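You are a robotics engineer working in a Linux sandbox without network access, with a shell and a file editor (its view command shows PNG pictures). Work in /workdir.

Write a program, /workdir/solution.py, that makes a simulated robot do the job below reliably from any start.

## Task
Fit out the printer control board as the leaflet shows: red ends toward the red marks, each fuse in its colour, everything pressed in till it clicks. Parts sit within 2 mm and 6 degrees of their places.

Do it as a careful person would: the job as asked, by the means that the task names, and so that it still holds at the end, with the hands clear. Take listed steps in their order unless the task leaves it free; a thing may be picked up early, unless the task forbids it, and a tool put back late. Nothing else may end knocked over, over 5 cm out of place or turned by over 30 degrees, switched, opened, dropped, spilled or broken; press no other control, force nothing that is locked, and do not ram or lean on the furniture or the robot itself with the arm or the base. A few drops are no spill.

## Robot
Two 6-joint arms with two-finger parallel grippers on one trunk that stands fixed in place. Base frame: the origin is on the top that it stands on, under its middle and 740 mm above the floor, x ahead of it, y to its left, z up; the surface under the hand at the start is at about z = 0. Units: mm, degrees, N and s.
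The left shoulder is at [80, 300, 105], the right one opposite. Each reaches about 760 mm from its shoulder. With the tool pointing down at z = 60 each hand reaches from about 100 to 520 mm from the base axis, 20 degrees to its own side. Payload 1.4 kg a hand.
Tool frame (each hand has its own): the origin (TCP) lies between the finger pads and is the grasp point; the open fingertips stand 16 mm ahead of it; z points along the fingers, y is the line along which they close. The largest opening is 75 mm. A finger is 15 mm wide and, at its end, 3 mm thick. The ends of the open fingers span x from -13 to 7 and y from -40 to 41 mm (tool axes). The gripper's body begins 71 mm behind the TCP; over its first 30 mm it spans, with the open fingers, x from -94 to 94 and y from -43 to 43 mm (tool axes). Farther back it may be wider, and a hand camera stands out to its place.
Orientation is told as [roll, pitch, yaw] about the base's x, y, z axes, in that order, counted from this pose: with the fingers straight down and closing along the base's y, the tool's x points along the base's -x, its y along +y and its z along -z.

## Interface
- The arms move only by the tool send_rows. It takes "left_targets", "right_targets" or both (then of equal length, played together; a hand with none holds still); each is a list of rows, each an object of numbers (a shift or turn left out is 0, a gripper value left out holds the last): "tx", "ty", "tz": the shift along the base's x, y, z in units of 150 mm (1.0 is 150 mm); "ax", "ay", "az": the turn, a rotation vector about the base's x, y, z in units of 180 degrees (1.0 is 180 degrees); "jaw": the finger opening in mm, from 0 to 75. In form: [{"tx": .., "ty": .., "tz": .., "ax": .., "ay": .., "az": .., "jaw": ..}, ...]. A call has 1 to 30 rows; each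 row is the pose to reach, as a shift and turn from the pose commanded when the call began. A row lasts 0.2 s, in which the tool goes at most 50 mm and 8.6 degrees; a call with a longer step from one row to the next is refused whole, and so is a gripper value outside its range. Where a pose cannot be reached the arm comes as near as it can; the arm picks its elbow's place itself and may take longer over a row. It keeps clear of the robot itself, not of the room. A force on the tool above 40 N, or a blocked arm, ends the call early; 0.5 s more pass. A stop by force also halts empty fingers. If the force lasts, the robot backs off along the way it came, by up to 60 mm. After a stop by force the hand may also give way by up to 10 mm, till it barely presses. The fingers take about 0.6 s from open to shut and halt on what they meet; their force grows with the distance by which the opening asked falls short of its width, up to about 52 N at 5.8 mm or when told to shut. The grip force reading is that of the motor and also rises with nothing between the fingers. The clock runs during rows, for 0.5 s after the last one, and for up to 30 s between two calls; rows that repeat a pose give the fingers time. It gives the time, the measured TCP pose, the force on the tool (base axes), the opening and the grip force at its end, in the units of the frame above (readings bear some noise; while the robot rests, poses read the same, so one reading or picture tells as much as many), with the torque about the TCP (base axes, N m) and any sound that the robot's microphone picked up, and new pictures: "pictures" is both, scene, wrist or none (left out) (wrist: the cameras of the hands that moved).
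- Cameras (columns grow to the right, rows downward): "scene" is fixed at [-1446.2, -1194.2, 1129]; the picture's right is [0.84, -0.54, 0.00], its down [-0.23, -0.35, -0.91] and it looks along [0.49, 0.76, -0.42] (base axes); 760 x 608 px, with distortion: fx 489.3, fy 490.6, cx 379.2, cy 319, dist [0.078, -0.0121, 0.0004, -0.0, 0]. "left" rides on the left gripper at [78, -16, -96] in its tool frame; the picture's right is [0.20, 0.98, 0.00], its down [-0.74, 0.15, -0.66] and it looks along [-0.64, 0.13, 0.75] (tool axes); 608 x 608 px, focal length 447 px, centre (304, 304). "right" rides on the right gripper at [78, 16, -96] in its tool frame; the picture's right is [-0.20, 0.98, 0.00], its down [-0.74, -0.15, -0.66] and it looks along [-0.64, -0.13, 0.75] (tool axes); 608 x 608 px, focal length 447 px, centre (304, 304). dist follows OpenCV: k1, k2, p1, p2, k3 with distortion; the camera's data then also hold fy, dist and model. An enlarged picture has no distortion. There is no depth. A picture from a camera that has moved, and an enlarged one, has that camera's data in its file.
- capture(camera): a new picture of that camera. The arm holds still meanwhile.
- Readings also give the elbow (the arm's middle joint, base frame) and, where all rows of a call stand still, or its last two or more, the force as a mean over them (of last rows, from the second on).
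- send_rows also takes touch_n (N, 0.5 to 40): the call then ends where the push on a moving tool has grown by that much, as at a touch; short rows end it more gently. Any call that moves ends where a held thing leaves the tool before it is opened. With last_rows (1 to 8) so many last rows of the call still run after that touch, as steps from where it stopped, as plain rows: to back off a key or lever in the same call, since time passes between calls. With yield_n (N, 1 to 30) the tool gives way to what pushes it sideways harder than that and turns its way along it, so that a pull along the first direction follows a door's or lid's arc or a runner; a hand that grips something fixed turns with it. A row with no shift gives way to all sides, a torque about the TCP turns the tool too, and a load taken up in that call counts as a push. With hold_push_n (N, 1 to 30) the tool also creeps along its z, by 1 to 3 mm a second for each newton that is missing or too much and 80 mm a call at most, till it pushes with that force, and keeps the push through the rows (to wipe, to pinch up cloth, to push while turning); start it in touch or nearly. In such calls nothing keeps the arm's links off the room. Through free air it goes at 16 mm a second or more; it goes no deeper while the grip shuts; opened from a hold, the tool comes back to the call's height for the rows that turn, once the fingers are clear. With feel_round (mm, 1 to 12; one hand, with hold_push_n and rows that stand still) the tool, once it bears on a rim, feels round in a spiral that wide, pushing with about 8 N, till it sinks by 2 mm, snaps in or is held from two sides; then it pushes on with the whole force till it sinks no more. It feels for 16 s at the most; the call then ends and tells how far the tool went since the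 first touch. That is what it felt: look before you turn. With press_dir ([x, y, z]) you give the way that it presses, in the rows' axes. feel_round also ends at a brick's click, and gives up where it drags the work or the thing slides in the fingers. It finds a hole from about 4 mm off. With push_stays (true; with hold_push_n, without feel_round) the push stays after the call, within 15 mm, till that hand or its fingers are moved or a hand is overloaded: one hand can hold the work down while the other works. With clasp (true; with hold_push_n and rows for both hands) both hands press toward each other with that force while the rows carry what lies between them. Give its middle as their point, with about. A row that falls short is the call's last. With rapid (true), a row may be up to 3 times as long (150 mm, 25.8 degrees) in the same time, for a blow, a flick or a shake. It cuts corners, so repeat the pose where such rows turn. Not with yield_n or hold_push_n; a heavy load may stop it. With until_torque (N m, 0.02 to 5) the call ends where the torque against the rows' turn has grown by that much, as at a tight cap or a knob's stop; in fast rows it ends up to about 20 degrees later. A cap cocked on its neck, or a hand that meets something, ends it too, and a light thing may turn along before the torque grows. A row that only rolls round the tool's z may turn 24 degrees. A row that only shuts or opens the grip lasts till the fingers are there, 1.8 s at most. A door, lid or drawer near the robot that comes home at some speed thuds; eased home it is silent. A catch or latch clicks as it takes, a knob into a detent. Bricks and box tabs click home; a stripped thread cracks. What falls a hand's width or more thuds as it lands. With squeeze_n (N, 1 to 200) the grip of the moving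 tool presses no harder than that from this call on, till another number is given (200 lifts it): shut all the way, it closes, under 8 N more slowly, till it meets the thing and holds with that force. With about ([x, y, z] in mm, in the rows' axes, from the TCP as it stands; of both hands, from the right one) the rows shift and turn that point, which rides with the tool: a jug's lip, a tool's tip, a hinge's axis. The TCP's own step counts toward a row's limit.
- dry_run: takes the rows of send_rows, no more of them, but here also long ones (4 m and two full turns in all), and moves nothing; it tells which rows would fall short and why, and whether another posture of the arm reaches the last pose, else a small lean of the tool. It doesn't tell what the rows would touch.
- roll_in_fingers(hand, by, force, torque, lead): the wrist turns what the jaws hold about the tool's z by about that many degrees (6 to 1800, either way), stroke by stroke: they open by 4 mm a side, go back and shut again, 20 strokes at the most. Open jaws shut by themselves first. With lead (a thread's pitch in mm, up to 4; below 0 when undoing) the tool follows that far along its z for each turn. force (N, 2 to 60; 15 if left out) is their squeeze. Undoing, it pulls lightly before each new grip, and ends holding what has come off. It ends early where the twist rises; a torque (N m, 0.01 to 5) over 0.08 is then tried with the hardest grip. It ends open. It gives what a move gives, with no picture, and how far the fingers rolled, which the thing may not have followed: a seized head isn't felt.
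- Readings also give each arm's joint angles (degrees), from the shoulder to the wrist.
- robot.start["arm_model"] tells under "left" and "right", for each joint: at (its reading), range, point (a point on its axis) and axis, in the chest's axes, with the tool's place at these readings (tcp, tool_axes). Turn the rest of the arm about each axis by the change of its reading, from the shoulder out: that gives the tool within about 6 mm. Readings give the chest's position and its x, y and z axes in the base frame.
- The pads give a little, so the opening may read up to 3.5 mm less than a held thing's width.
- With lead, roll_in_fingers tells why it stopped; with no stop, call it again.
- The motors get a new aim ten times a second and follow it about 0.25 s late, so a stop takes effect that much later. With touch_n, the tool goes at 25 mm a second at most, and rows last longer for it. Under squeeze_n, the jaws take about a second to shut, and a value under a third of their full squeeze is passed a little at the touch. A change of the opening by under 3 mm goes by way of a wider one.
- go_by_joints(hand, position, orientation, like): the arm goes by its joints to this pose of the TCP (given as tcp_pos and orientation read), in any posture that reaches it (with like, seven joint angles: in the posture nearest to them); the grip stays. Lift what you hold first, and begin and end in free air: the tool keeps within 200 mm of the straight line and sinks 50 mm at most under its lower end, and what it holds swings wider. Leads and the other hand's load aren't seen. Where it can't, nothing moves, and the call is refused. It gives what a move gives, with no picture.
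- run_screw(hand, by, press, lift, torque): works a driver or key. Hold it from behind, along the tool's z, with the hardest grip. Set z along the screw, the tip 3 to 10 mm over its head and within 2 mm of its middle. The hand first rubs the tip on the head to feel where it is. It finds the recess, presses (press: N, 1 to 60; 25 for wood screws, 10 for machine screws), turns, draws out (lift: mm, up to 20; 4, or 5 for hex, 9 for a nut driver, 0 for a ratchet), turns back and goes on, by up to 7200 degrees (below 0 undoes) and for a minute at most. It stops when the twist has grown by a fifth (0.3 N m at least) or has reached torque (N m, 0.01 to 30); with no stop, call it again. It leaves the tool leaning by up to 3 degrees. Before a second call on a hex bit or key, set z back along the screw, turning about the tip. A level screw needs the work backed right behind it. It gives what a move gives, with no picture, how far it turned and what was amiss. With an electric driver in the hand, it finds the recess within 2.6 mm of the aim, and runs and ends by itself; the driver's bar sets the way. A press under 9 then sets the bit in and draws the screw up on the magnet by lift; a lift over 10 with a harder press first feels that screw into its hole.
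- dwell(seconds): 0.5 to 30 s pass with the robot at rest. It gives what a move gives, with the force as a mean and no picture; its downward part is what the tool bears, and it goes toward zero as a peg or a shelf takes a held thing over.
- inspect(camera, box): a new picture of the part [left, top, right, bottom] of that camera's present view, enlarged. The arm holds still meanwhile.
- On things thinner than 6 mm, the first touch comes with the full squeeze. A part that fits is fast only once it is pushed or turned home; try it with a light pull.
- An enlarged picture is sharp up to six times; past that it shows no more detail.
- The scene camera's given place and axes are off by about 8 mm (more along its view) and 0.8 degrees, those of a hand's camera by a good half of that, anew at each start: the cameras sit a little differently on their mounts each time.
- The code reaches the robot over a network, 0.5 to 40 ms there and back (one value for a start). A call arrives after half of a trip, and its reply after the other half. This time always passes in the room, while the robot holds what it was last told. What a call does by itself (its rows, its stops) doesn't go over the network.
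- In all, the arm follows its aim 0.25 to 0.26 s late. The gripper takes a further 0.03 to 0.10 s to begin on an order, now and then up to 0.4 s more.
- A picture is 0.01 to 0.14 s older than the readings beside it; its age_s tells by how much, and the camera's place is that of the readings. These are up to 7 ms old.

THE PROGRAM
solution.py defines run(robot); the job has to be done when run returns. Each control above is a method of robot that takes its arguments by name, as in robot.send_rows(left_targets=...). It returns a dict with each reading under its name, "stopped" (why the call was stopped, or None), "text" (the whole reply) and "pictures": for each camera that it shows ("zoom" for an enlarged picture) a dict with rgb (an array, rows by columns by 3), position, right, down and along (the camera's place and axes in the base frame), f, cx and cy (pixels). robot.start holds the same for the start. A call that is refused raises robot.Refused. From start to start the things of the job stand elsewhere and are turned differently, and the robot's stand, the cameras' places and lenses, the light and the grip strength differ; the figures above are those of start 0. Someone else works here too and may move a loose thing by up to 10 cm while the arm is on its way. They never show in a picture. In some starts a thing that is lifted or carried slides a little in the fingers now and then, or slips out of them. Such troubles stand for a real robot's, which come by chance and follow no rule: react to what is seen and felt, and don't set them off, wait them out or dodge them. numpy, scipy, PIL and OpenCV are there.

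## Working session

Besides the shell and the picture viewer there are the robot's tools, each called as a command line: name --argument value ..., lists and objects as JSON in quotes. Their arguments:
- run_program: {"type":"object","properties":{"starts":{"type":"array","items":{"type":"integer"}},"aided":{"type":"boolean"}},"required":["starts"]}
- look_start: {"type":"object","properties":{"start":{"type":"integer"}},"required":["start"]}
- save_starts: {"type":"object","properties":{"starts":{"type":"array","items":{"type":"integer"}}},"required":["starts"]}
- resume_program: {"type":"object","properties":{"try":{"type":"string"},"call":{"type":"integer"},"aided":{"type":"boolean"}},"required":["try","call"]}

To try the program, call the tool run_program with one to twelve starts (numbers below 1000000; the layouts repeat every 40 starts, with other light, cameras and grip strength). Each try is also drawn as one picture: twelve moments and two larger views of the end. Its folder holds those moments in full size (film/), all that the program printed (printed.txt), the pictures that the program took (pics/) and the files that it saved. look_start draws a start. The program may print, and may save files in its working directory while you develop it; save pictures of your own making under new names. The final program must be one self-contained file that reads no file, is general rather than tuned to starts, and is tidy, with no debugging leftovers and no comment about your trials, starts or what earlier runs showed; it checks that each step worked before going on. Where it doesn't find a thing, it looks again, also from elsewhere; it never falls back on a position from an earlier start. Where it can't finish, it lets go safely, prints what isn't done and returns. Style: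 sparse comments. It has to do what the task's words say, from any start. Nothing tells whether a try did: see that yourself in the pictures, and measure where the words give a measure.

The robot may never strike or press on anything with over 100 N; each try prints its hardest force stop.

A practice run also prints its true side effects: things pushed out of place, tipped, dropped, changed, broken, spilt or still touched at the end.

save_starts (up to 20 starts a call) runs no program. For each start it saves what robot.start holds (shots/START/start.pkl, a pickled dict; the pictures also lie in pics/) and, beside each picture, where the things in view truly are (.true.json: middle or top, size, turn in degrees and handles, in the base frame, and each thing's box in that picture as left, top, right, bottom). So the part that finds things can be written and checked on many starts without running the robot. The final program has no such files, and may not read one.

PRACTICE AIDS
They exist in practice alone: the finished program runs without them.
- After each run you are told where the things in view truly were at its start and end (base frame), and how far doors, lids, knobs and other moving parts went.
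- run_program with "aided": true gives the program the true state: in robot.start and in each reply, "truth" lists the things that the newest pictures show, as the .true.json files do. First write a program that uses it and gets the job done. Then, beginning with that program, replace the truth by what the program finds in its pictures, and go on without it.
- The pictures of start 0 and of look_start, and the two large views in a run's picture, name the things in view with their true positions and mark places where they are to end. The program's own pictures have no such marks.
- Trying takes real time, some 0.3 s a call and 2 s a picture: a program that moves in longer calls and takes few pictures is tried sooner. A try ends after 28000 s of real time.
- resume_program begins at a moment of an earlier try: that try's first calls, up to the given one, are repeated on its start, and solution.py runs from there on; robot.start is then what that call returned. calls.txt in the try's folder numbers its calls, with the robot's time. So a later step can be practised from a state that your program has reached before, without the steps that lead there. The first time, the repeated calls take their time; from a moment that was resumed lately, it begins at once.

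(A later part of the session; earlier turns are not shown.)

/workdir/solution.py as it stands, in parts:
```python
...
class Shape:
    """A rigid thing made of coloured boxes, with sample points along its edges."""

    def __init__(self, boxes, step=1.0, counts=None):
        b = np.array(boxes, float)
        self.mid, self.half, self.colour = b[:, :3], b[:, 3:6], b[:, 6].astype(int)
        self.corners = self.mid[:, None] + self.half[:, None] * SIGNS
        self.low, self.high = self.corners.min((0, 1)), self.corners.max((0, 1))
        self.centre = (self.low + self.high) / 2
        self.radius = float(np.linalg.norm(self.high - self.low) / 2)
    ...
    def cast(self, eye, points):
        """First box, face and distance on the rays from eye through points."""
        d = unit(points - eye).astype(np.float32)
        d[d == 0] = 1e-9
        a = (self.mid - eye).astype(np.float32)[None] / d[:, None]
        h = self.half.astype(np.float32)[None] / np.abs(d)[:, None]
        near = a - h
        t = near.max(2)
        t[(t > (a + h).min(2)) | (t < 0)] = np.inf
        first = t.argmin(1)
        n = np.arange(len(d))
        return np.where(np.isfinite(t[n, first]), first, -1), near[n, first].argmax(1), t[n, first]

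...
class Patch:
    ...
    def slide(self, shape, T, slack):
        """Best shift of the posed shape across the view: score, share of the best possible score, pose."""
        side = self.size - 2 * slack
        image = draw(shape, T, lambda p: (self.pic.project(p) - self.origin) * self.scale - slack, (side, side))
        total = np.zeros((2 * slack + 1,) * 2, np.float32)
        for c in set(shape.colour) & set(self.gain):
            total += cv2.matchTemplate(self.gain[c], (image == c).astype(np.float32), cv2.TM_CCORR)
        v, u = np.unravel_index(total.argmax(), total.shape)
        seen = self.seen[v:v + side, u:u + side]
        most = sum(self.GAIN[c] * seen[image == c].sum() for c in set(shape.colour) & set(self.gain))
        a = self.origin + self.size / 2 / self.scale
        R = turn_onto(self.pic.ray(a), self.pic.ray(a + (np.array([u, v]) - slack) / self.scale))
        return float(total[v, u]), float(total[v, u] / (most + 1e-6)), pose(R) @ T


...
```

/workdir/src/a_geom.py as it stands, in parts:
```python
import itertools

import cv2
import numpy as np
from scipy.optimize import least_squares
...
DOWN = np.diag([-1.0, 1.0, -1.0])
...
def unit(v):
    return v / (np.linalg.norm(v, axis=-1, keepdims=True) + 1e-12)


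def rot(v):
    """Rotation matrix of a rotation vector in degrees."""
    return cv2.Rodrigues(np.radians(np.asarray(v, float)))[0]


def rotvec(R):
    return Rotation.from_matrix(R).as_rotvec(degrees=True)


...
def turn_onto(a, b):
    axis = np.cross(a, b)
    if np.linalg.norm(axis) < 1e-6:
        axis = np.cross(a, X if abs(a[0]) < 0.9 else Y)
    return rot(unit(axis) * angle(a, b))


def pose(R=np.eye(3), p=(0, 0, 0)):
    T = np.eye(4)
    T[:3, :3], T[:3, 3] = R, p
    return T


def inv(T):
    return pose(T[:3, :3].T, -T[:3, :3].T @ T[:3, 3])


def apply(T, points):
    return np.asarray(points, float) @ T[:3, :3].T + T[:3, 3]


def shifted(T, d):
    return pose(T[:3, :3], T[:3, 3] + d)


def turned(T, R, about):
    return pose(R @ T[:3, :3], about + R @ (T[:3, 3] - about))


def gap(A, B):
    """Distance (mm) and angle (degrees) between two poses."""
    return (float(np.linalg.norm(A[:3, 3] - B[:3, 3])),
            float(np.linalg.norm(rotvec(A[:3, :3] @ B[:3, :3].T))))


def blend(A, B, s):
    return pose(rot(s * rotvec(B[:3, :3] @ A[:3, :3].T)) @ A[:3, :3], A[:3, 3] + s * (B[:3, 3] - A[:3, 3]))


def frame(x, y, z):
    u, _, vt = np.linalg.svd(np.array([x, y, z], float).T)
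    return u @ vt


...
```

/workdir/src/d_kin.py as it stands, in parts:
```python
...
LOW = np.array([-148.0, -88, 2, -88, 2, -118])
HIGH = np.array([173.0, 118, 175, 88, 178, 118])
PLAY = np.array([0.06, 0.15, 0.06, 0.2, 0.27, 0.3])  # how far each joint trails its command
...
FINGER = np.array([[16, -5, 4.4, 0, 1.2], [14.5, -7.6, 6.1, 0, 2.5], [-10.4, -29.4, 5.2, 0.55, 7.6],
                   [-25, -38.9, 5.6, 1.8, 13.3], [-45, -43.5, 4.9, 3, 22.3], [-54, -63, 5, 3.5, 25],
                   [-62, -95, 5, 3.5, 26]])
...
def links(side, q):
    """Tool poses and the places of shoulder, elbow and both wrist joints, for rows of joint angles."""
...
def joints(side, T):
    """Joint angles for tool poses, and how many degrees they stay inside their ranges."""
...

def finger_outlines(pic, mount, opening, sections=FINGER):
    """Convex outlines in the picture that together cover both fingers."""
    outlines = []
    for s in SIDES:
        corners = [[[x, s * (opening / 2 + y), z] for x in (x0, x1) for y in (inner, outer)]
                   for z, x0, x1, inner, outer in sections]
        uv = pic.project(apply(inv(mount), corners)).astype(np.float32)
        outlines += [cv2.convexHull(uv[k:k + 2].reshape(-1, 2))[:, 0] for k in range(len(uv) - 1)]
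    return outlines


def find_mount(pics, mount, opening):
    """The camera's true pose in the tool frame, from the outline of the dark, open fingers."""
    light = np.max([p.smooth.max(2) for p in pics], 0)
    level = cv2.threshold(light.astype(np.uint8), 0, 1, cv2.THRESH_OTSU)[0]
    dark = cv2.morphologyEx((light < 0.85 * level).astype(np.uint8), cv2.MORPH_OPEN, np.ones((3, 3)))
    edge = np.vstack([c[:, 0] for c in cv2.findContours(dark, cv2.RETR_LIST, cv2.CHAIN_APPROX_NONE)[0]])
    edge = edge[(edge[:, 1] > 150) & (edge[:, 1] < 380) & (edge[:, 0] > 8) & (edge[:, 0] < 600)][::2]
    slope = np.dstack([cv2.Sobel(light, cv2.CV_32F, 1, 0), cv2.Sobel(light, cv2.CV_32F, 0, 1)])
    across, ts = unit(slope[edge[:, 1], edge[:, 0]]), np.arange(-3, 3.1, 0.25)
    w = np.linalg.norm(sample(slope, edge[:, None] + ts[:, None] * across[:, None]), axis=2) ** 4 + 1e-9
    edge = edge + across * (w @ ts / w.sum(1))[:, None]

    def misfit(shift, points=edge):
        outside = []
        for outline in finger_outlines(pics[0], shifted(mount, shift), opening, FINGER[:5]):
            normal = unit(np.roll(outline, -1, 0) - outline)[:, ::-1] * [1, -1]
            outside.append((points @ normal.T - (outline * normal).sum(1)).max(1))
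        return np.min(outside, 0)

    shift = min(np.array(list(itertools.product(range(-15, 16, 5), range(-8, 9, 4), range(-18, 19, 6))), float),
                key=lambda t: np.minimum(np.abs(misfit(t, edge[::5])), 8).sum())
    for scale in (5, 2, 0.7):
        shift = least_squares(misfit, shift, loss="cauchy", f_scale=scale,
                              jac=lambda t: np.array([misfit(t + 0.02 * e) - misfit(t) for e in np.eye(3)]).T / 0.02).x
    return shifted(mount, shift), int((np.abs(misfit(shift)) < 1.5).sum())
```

View /tmp/m.png

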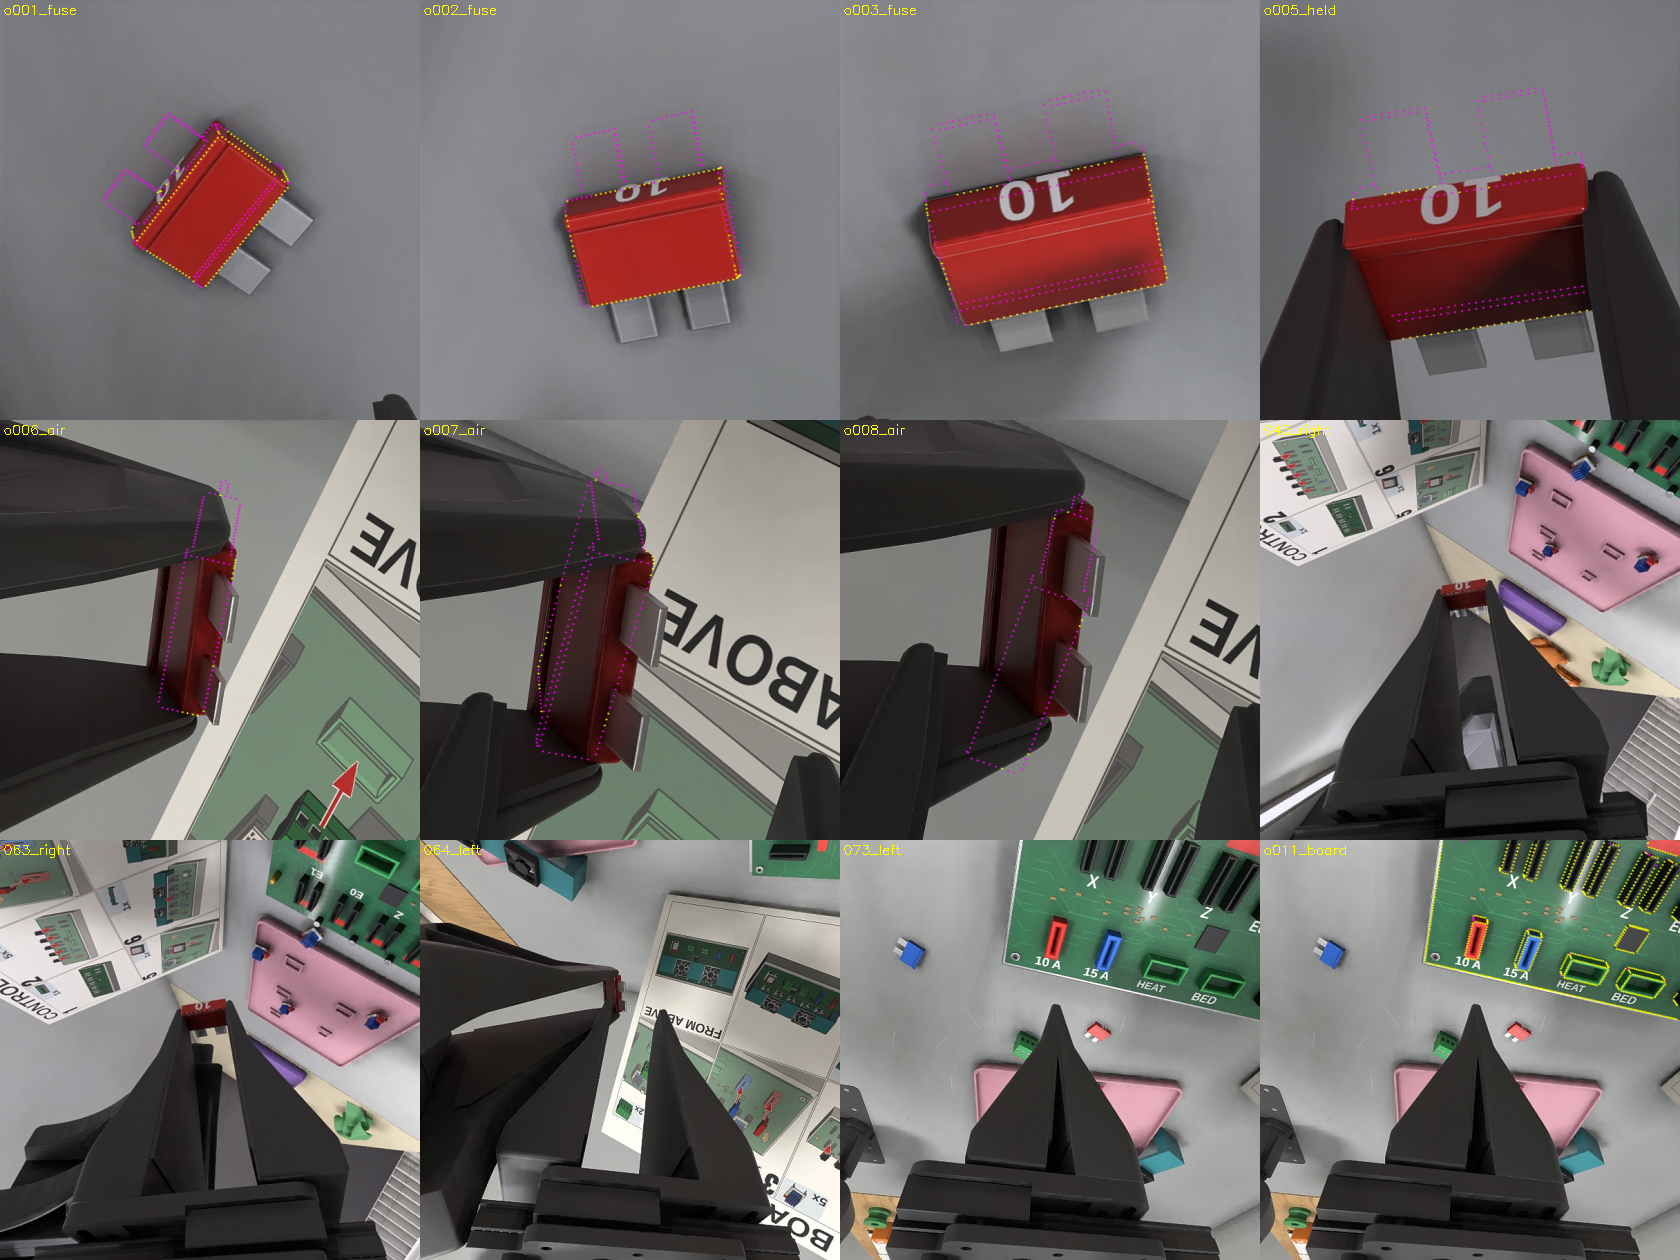

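```bash
cd /workdir; cat > src/b_fit.py <<'E'


# ---------------------------------------------------------------- fitting box models to pictures

NONE, RED, BLUE, GREEN, TEAL, DARK, PALE, GOLD, PINK = range(9)
SIGNS = np.array(list(itertools.product((-1.0, 1.0), repeat=3)))


def box(colour, size, z0, x=0.0, y=0.0, bevel=0.0):
    return (x, y, z0 + size[2] / 2, size[0] / 2, size[1] / 2, size[2] / 2, colour, bevel)


class Shape:
    """A rigid thing made of coloured boxes, with sample points along its edges."""

    def __init__(self, boxes, step):
        self.boxes = b = np.array(boxes, float)
        self.mid, self.half, self.colour = b[:, :3], b[:, 3:6], b[:, 6].astype(int)
        self.corners = self.mid[:, None] + self.half[:, None] * SIGNS
        self.low, self.high = self.corners.min((0, 1)), self.corners.max((0, 1))
        self.centre = (self.low + self.high) / 2
        self.radius = float(np.linalg.norm(self.corners - self.centre, axis=2).max())
        rows = []
        for k, (mid, half) in enumerate(zip(self.mid, self.half)):
            for a in range(3):
                n = max(int(2 * half[a] / step - 0.3), 0)
                e, e1, e2 = np.roll(np.eye(3), -a, 0)
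                for s1, s2, i in itertools.product((-1, 1), (-1, 1), range(n)):
                    p = mid + half * (s1 * e1 + s2 * e2 + e * (2 * (i + 1) / (n + 1) - 1))
                    rows.append([*p, *e, *(s1 * e1), *(s2 * e2), k, b[k, 7]])
        rows = np.array(rows)
        self.point, self.along, self.n1, self.n2 = (rows[:, i:i + 3] for i in (0, 3, 6, 9))
        self.owner, self.bevel = rows[:, 12].astype(int), rows[:, 13]

    def cast(self, eye, points):
        """First box, face and distance on the rays from eye through points."""
        d = unit(points - eye).astype(np.float32).T
        d[d == 0] = 1e-9
        mid = (self.mid - eye).astype(np.float32).T[:, None] / d[..., None]
        half = self.half.astype(np.float32).T[:, None] / np.abs(d)[..., None]
        near = mid - half
        t = near.max(0)
        t[(t > (mid + half).min(0)) | (t < 0)] = np.inf
        first, n = t.argmin(1), np.arange(len(points))
        return np.where(np.isfinite(t[n, first]), first, -1), near[:, n, first].argmax(0), t[n, first]

    def edges(self, T, pic):
        """The edge samples in view when T poses the shape in the camera: place, axes and both colours."""
        eye = inv(T)[:3, 3]
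        v = eye - self.point
        f1, f2 = (v * self.n1).sum(1) > 0, (v * self.n2).sum(1) > 0
        i = np.flatnonzero((f1 | f2) & pic.sees(pic.project(apply(T, self.point))))
        v, outline, diagonal = v[i], (f1 ^ f2)[i], self.n1[i] + self.n2[i]
        out = unit(np.cross(self.along[i], v))
        out *= np.sign((out * diagonal).sum(1) + 1e-9)[:, None]
        dist = np.linalg.norm(v, axis=1)
        b_in, f_in, t_in = self.cast(eye, self.point[i] - 0.12 * out)
        b_out, f_out, t_out = self.cast(eye, self.point[i] + 0.12 * out)
        c_in, c_out = self.colour[b_in], np.where(b_out < 0, NONE, self.colour[b_out])
        ok = (b_in == self.owner[i]) & (np.abs(t_in - dist) < 1.0) & (t_out > dist - 1.0)
        ok &= ~((c_in == c_out) & (f_in == f_out) & (t_out < dist + 1.0)) & (c_in != NONE)
        points = self.point[i] + self.bevel[i, None] * (np.where(outline[:, None], out, diagonal * 0.707) - diagonal)
        return [a[ok] for a in (points, self.along[i], out, c_in, c_out)]

    def draw(self, T, project, size):
        """Picture of the shape's colours when T poses it in the camera."""
        image = np.zeros((size, size), np.uint8)
        uv = np.round(project(apply(T, self.corners)) * 16).clip(-1e6, 1e6).astype(np.int32)
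        d = inv(T)[:3, 3] - self.mid
        between = self.mid[:, None] - self.mid[None]
        apart = np.abs(between) > self.half[:, None] + self.half[None] - 0.15
        ahead = np.sign(between) * np.sign(d)[None] * (np.abs(d) > self.half)[None] > 0
        covers = (apart & ahead).any(2) & ~(apart & ~ahead & ahead.transpose(1, 0, 2)).any(2)
        covers &= ~covers.T
        below = covers.sum(1) - ranks(np.linalg.norm(d, axis=1))
        for _ in self.mid:
            k = int(below.argmin())
            below, below[k] = below - covers[:, k], np.inf
            cv2.fillConvexPoly(image, cv2.convexHull(uv[k]), int(self.colour[k]) or PINK + 1, 8, 4)
        return image


def ranks(values):
    return np.argsort(np.argsort(values)) / len(values)


def ramp(x, a, b):
    return np.clip((x - a) / (b - a), 0, 1)


def colour_maps(rgb):
    """How well each pixel fits each colour, from 0 to 255."""
    h, s, v = cv2.split(cv2.cvtColor(rgb / 255, cv2.COLOR_RGB2HSV))
    lit = ramp(v * s, 0.04, 0.10)

    def hue(mid, width, pale, rich):
        off = np.abs(h - mid)
        return ramp(np.minimum(off, 360 - off), width + 8, width) * ramp(s, pale, rich) * lit

    maps = {NONE: 0 * h, RED: hue(2, 10, 0.45, 0.60), BLUE: hue(228, 19, 0.30, 0.50), GREEN: hue(132, 28, 0.18, 0.33),
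            TEAL: hue(187, 16, 0.20, 0.36), GOLD: hue(36, 14, 0.45, 0.60)}
    maps[PINK] = hue(342, 16, 0.12, 0.20) * (1 - maps[RED])
    plain = 1 - np.max(list(maps.values()), 0)
    maps[DARK], maps[PALE] = ramp(v, 0.42, 0.28) * plain, ramp(v, 0.25, 0.40) * plain
    return np.array([(255 * maps[c]).astype(np.uint8) for c in sorted(maps)])


def sample(image, uv):
    uv = uv.astype(np.float32)
    return cv2.remap(image, uv[..., 0], uv[..., 1], cv2.INTER_LINEAR, borderMode=cv2.BORDER_REPLICATE)


def match_edges(edges, T, pic, reach, fine):
    """Search across each edge for its place in the picture: by colour, or finely by contrast too."""
    if not fine:
        edges = [a[edges[3] != edges[4]] for a in edges]
    points, along, out, c_in, c_out = edges
    if len(points) < 8:
        return None
    uv = pic.project(apply(T, points))
    along = unit(pic.project(apply(T, points + 0.1 * along)) - uv)
    normal = along[:, ::-1] * [1, -1]
    normal *= np.sign(((pic.project(apply(T, points + 0.1 * out)) - uv) * normal).sum(1))[:, None]
    n, w = 8, 3
    pitch = max(reach / n, 0.4 if fine else 0.6)
    line = uv[:, None] + (np.arange(-n - w, n + w + 1) * pitch)[:, None] * normal[:, None]
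    line = line.clip(0, pic.size - 1)
    stack = pic.maps.reshape(-1, pic.size)
    p_in, p_out = (sample(stack, line + c[:, None, None] * [0, pic.size]) / 255 for c in (c_in, c_out))
    p_out = np.where((c_out == NONE)[:, None], 1 - p_in, p_out)

    def sides(a):
        c = np.cumsum(np.concatenate([a[:, :1] * 0, a], 1), 1)
        return (c[:, w:-w - 1] - c[:, :-2 * w - 1]) / w, (c[:, 2 * w + 1:] - c[:, w + 1:-w]) / w

    before, after = sides(p_in - p_out)
    curve = score = (before - after) / 2
    if fine:
        rgb = sum(sample(pic.smooth, line + k * along[:, None]) for k in (-1.5, 0, 1.5)) / 3
        k, end = max(1, int(round(0.8 / pitch))), line.shape[1] - w
        curve = np.linalg.norm(rgb[:, w + k:end + k] - rgb[:, w - k:end - k], axis=2)
        likely = np.where((c_in == c_out)[:, None], 0.5 * np.minimum(*sides(p_in)), ramp(score, -0.05, 0.25))
        metal = (c_in == PALE) & (c_out == NONE)
        likely[metal] = np.maximum(likely[metal], 0.5)
        peak = np.zeros(curve.shape, bool)
        peak[:, 1:-1] = (curve[:, 1:-1] >= curve[:, :-2]) & (curve[:, 1:-1] > curve[:, 2:])
        score = peak * likely * curve / (curve + 25) * (curve > 6)
    rows = np.arange(len(points))
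    best = (score * (1 - 0.5 * (np.arange(-n, n + 1) / n) ** 2))[:, 1:-1].argmax(1) + 1
    a, b, c = (curve[rows, best + k] for k in (-1, 0, 1))
    offset = (best - n + np.clip(0.5 * (c - a) / np.maximum(2 * b - a - c, 1e-6), -0.5, 0.5)) * pitch
    weight = score[rows, best]
    return points, normal, uv + offset[:, None] * normal, weight * (weight > (0.08 if fine else 0.2)), c_in != c_out


def offset(T, other, centre):
    """Shift of the centre and turn that lead from T to other, in T's axes."""
    d = inv(T) @ other
    return np.r_[apply(d, centre) - centre, rotvec(d[:3, :3])]


def fit(shape, T, pics, reaches, prior, spread):
    """Refine a shape's pose in pictures; prior and spread are the pose expected and its covariance.

    Edges are sought within each of the reaches (mm), the last two times finely. Gives the pose,
    its covariance, and the share of the edges that were found."""
    found, known = 0.0, np.linalg.inv(spread)
    info = known
    for step, reach in enumerate(reaches):
        left = len(reaches) - step
        if step == 0 or left in (2, 4):
            edges = [shape.edges(pic.back @ T, pic) for pic in pics]
        matches = []
        for pic, seen in zip(pics, edges):
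            local = pic.back @ T
            pixels = max(reach * pic.f / max(apply(local, shape.centre)[2], 60.0), 2.5)
            match = match_edges(seen, local, pic, pixels, left <= 2)
            if match:
                matches.append((pic, pic.back, pixels, *match))
        if not matches:
            return T, spread, 0.0
        for cut in (0.8, 0.5, 0.35, 0.3):
            info, pull, hits, total = known.copy(), known @ offset(T, prior, shape.centre), 0, 5
            for pic, back, pixels, points, normal, target, weight, strong in matches:
                local = back @ T
                p = apply(local, points)
                r = ((target - pic.project(p)) * normal).sum(1)
                g = np.c_[normal, -(normal * p[:, :2]).sum(1) / p[:, 2]] * (pic.f / p[:, 2:]) @ local[:3, :3]
                J = np.c_[g, np.radians(np.cross(points - shape.centre, g))]
                w = weight / (1 + (r / (cut * pixels)) ** 2) ** 2 / (0.5 + (0.3 * pixels) ** 2) * 0.25
                info += J.T @ (J * w[:, None])
                pull += J.T @ (w * r)
                hits += ((weight > 0) & (np.abs(r) < 0.45 * pixels) & strong).sum()
                total += strong.sum()
            found, x = hits / total, np.linalg.solve(info, pull)
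            T = T @ shifted(turned(np.eye(4), rot(x[3:]), shape.centre), x[:3])
    return T, np.linalg.inv(info), found


class Patch:
    """A shrunken part of a picture round a point, in which poses of a shape are scored by their colours."""
    GAIN = {RED: 2.0, BLUE: 1.5, GREEN: 1.0, TEAL: 1.0, DARK: 0.7, PALE: 0.15, GOLD: 0.5}

    def __init__(self, pic, shape, point, slack):
        self.pic, self.shape, self.back, self.T = pic, shape, pic.back, pic.T
        p = apply(self.back, point)
        self.middle = pic.project(p)
        self.side = 56 if shape.radius < 50 else 130
        reach = shape.radius * (1.1 if shape.radius < 50 else 1.35)
        self.scale = self.side / (2 * reach * pic.f / max(p[2], 60))
        self.slack = int(np.ceil(slack * self.side / (2 * reach)))
        size = self.side + 2 * self.slack
        M = np.c_[np.eye(2) * self.scale, (size - 1) / 2 - self.middle * self.scale]

        def shrink(a):
            blur = 2 * int(0.5 / self.scale) + 1
            return cv2.warpAffine(cv2.blur(a, (blur, blur)), M, (size, size)).astype(np.float32) / 255

        self.seen = shrink(255 * (pic.hidden == 0).astype(np.uint8))
        self.gain = {c: (shrink(pic.maps[c]) * (self.GAIN[c] + 0.8) - 0.8) * self.seen
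                     for c in set(shape.colour) & set(self.GAIN)}

    def slide(self, T):
        """Best shift of the posed shape across the view: score, share of the best possible score, pose."""
        pic, side = self.pic, self.side
        image = self.shape.draw(self.back @ T, lambda p: (pic.project(p) - self.middle) * self.scale + (side - 1) / 2,
                                side)
        masks = {c: (image == c).astype(np.float32) for c in self.gain}
        total = sum(cv2.matchTemplate(self.gain[c], masks[c], cv2.TM_CCORR) for c in masks)
        v, u = np.unravel_index(total.argmax(), total.shape)
        most = sum(self.GAIN[c] * (self.seen[v:v + side, u:u + side] * masks[c]).sum() for c in masks)
        R = turn_onto(pic.ray(self.middle), pic.ray(self.middle + (np.array([u, v]) - self.slack) / self.scale))
        return float(total[v, u]), float(total[v, u] / (most + 1.0)), self.T @ pose(R) @ self.back @ T
E
cat > src/e_arm.py <<'E'


class Picture:
    """A hand camera's picture. Its pose follows the arm's calibration."""

    def __init__(self, data, arm):
        self.rgb, self.size = np.ascontiguousarray(data["rgb"]), len(data["rgb"])
        self.f, self.c = float(data["f"]), np.array([data["cx"], data["cy"]], float) - 0.5
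        self.arm, self.angles, self.opening = arm, arm.angles, arm.opening

    @property
    def T(self):
        return self.arm.placed(tuple(self.angles))[0]

    @property
    def back(self):
        return self.arm.placed(tuple(self.angles))[1]

    @cached_property
    def smooth(self):
        return cv2.GaussianBlur(self.rgb.astype(np.float32), (0, 0), 0.7)

    @cached_property
    def maps(self):
        return colour_maps(self.smooth)

    @cached_property
    def hidden(self):
        mask = np.zeros((self.size, self.size), np.uint8)
        for outline in finger_outlines(self, inv(self.arm.mount), self.opening):
            cv2.fillConvexPoly(mask, outline.clip(-1e5, 1e5).round().astype(np.int32), 1)
        mask[max(0, int(self.c[1] + 0.32 * self.f)):] = 1
        return grow(mask, 1 + self.f / 400)

    def trim(self):
        """Free what can be computed again."""
        for name in ("smooth", "maps", "hidden"):
            self.__dict__.pop(name, None)

    def project(self, points):
        return self.f * points[..., :2] / np.maximum(points[..., 2:], 1.0) + self.c

    def pixel(self, points):
        return self.project(apply(self.back, points))

    def ray(self, uv):
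        uv = np.asarray(uv, float)
        return unit(np.concatenate([(uv - self.c) / self.f, np.ones(uv.shape[:-1] + (1,))], -1))

    def point(self, uv, z):
        """Where the rays through pixels come down to a height."""
        d = self.ray(uv) @ self.T[:3, :3].T
        return self.T[:3, 3] + d * (z - self.T[2, 3]) / np.minimum(d[..., 2:], -0.05)

    def sees(self, uv, border=3):
        ok = ((uv > border) & (uv < self.size - 1 - border)).all(-1)
        at = uv[ok].round().astype(int)
        ok[ok] = self.hidden[at[:, 1], at[:, 0]] == 0
        return ok

    def drawing(self, shape, T):
        return shape.draw(self.back @ T, self.project, self.size)

    def hide(self, shape, T):
        self.hidden |= grow(self.drawing(shape, T) > 0, 1 + self.f / 400)


def grow(mask, radius):
    return cv2.dilate(mask.astype(np.uint8), np.ones((2 * int(radius) + 1,) * 2))


class Arm:
    """One arm with its camera. Poses are true ones: the readings with the joints' offsets added."""

    def __init__(self, robot, name):
        self.robot, self.name, self.side = robot, name, 1 if name == "left" else -1
        self.base = np.array([60.0, 300.0 * self.side, 0.0])
        self.lag = np.zeros(6)
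        self.held, self.grip, self.clicked = None, None, False
        self.read(robot.start)
        camera = robot.start["pictures"][name]
        self.seat = inv(self.reading) @ pose(frame(camera["right"], camera["down"], camera["along"]), camera["position"])
        self.adjust(np.zeros(9))

    def adjust(self, errors):
        """Take on six joint offsets and the camera's turn on its seat."""
        self.errors, self.offsets, self.mount = errors, errors[:6], self.seat @ pose(rot(errors[6:]))

        @lru_cache(64)
        def placed(angles):
            T = links(self.side, angles + self.offsets)[0] @ self.mount
            return T, inv(T)

        self.placed = placed

    def read(self, reply):
        R = Rotation.from_euler("xyz", reply[self.name + "_orientation"], degrees=True).as_matrix() @ DOWN
        self.reading = pose(R, reply[self.name + "_tcp_pos"])
        self.angles = joints(self.side, self.reading)[0]
        self.force = np.array(reply[self.name + "_ft_force"], float)
        self.opening = float(reply[self.name + "_grip_width"])
        self.stopped = reply.get("stopped")
        self.clicked |= bool(re.search(r"heard:.*(snap|click)", reply.get("text", "")))

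    @property
    def T(self):
        return self.tool(self.angles)

    def tool(self, q):
        return links(self.side, q + self.offsets)[0]

    def solve(self, T):
        """Joint readings for tool poses, and how many degrees they stay inside their ranges."""
        q = joints(self.side, T)[0] - self.offsets
        return q, np.minimum(np.minimum(q - LOW, HIGH - q).min(-1), q[..., 2] - 27)

    def play(self, path, jaw=None, **options):
        """Send readings to reach, one a row. Tells whether they all ran."""
        origin = self.reading
        for first in range(0, len(path), 30):
            rows = []
            for T in path[first:first + 30]:
                values = np.r_[(T[:3, 3] - origin[:3, 3]) / 150, rotvec(T[:3, :3] @ origin[:3, :3].T) / 180]
                rows.append(dict(zip(("tx", "ty", "tz", "ax", "ay", "az"), values.tolist())))
                if jaw is not None:
                    rows[-1]["jaw"] = float(np.clip(jaw, 0, 75))
            self.read(self.robot.send_rows(**{self.name + "_targets": rows}, **options))
            if self.stopped:
                self.lag = np.zeros(6)
                return False
            origin = T
        self.lag = np.clip(self.lag + joints(self.side, origin)[0] - self.angles, -PLAY, PLAY)
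        return True

    def line(self, goal, step=25.0, **options):
        """Move the tool straight to a pose, allowing for the joints' friction."""
        q = self.solve(goal)[0]
        q = q + ramp(np.abs(q - self.angles), 0.03, 0.15) * (np.sign(q - self.angles) * PLAY - self.lag)
        goal = links(self.side, q.clip(LOW + 0.3, HIGH - 0.3))[0]
        far, turn = gap(self.reading, goal)
        n = int(max(far / step, turn / 6)) + 1
        return self.play([blend(self.reading, goal, (k + 1) / n) for k in range(n)], **options)

    def swing(self, stops, **options):
        """Move through rows of joint readings."""
        path, q, s = [], self.angles, np.linspace(0, 1, 41)
        for goal in stops:
            fine = links(self.side, q + s[:, None] * (goal - q))[0]
            rows = np.cumsum([0] + [max(far / 40, turn / 7.5, 1e-6) for far, turn in map(gap, fine, fine[1:])])
            marks = np.interp(np.linspace(0, rows[-1], int(rows[-1]) + 2)[1:], rows, s)
            path += list(links(self.side, q + marks[:, None] * (goal - q))[0])
            q = goal
        return self.play(path, **options)

    def jaws(self, opening):
        return self.play([self.reading], jaw=opening)

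    def look(self):
        return Picture(self.robot.capture(camera=self.name)["pictures"][self.name], self)

    def zoom(self, point, radius):
        """An enlarged picture of what lies within a radius of a point."""
        p = apply(inv(self.T @ self.mount), point)
        half = int(np.clip(447 * radius / max(p[2], 1), 51, 304))
        u, v = np.clip(304 + 447 * p[:2] / max(p[2], 1), half, 608 - half).astype(int).tolist()
        reply = self.robot.inspect(camera=self.name, box=[u - half, v - half, u + half, v + half])
        return Picture(reply["pictures"]["zoom"], self)
E
python - <<'E'
s=open('/workdir/src/a_geom.py').read()
s=s.replace("import itertools\n","import itertools\nimport re\nfrom functools import cached_property, lru_cache\n")
open('/workdir/src/a_geom.py','w').write(s)
s=open('/workdir/src/d_kin.py').read()
s=s.replace('''def finger_outlines(pic, mount, opening, sections=FINGER):
    """Convex outlines in the picture that together cover both fingers."""''','''def finger_outlines(pic, tool, opening, sections=FINGER):
    """Convex outlines in the picture that together cover both fingers of a tool posed in the camera."""''').replace("apply(inv(mount), corners)","apply(tool, corners)").replace("finger_outlines(pics[0], shifted(mount, shift), opening","finger_outlines(pics[0], inv(shifted(mount, shift)), opening")
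s=s.replace("light = np.max([p.smooth.max(2) for p in pics], 0)","light = cv2.GaussianBlur(np.max([p.rgb.max(2) for p in pics], 0).astype(np.float32), (0, 0), 0.7)")
open('/workdir/src/d_kin.py','w').write(s)
s=open('/workdir/src/b_fit.py').read()
s=s.replace("            below, below[k] = below - covers[:, k], np.inf\n","            below -= covers[:, k]\n            below[k] = np.inf\n")
open('/workdir/src/b_fit.py','w').write(s)
E
python - <<'E'
import json,glob,pickle,numpy as np
print(open('/workdir/alltruth.txt').read()[:600]); print(open('/workdir/runs/011_start3/truth.json').read()[:300])
S={}
for s in range(40):
    for f in glob.glob(f'/workdir/shots/{s}/pics/*.true.json'):
        for t in json.load(open(f))['things']: S.setdefault(t['name'],[]).append((s,t.get('size'),t.get('centre')))
for k,v in S.items(): print(k,len(v),v[0][1],np.min([x[2] for x in v if x[2]],0),np.max([x[2] for x in v if x[2]],0))
E
```

```text
== 0 [-1446.2 -1194.2  1129. ] [398.2, 297.2, 134.9] [398.8, -297.4, 131.1]
    control board [347, 66, 25] [215, 115, 51] -2 0 [0, 51] 
    stepper driver [407, 178, 11] [15, 21, 22] -31 0 [0, 22] 
    stepper driver [461, 245, 17] [15, 21, 22] 98 0 [6, 28] 
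    stepper driver [401, 357, 17] [15, 21, 22] 124 0 [6, 28] 
    terminal block [272, -81, 12] [20, 13, 23] 158 0 [0, 23] 
    fan bridge [418, -288, 25] [206, 44, 44] -127 2 [0, 50] 
    driver tray [368, 338, 7] [290, 220, 13] -91 0 [0, 13] 
    fuse tray [346, -257, 7] [290, 220, 13] -85 0 [0, 13] 
    control board leaflet [616, 105,
[[{"name": "control board", "centre": [244.0, -56.0, 25.0], "size": [215.0, 115.0, 51.0], "yaw": -35.0, "tilt": 0, "foot_top_z": [0.0, 51.0]}, {"name": "stepper driver", "centre": [424.0, 357.0, 17.0], "size": [15.0, 21.0, 22.0], "yaw": 97.0, "tilt": 0, "foot_top_z": [6.0, 28.0]}, {"name": "stepper 
control board 120 [215.0, 115.0, 51.0] [ 185. -161.   25.] [435. 199.  25.]
stepper driver 330 [15.0, 21.0, 22.0] [176. -65.   7.] [614. 564.  18.]
terminal block 180 [20.0, 13.0, 23.0] [ 106. -597.    7.] [531.  70.  18.]
fan bridge 120 [206.0, 44.0, 44.0] [ 229. -562.   22.] [482. 144.  28.]
driver tray 120 [290.0, 220.0, 13.0] [253. 155.   7.] [375. 493.   7.]
fuse tray 120 [290.0, 220.0, 13.0] [ 257. -460.    7.] [372. -70.   7.]
control board leaflet 120 [420.0, 193.0, 265.0] [ 527. -216.  133.] [635. 254. 133.]
label feeder 105 [120.0, 118.0, 75.0] [ 269. -710.   38.] [ 319. -560.   38.]
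shipping label 102 [91.0, 100.0, 0.0] [ 236. -710.   75.] [ 286. -560.   75.]
cable clip packet 81 [56.0, 40.0, 26.0] [  98. -625.   13.] [ 148. -525.   13.]
red fuse 51 [5.0, 19.0, 19.0] [ 173. -453.    2.] [489. 231.  12.]
blue fuse 54 [5.0, 19.0, 19.0] [ 121. -421.    2.] [509.   6.  10.]
printed house 21 [46.0, 34.0, 40.0] [ 148. -620.   20.] [ 148. -620.   20.]
wireless module 96 [22.0, 27.0, 14.0] [  79. -576.    7.] [541. -40.  14.]
cloth tray 21 [200.0, 200.0, 25.0] [388. 575.  13.] [388. 725.  13.]
printed pulley 21 [44.0, 44.0, 26.0] [  48. -530.   13.] [  48. -530.   13.]
```

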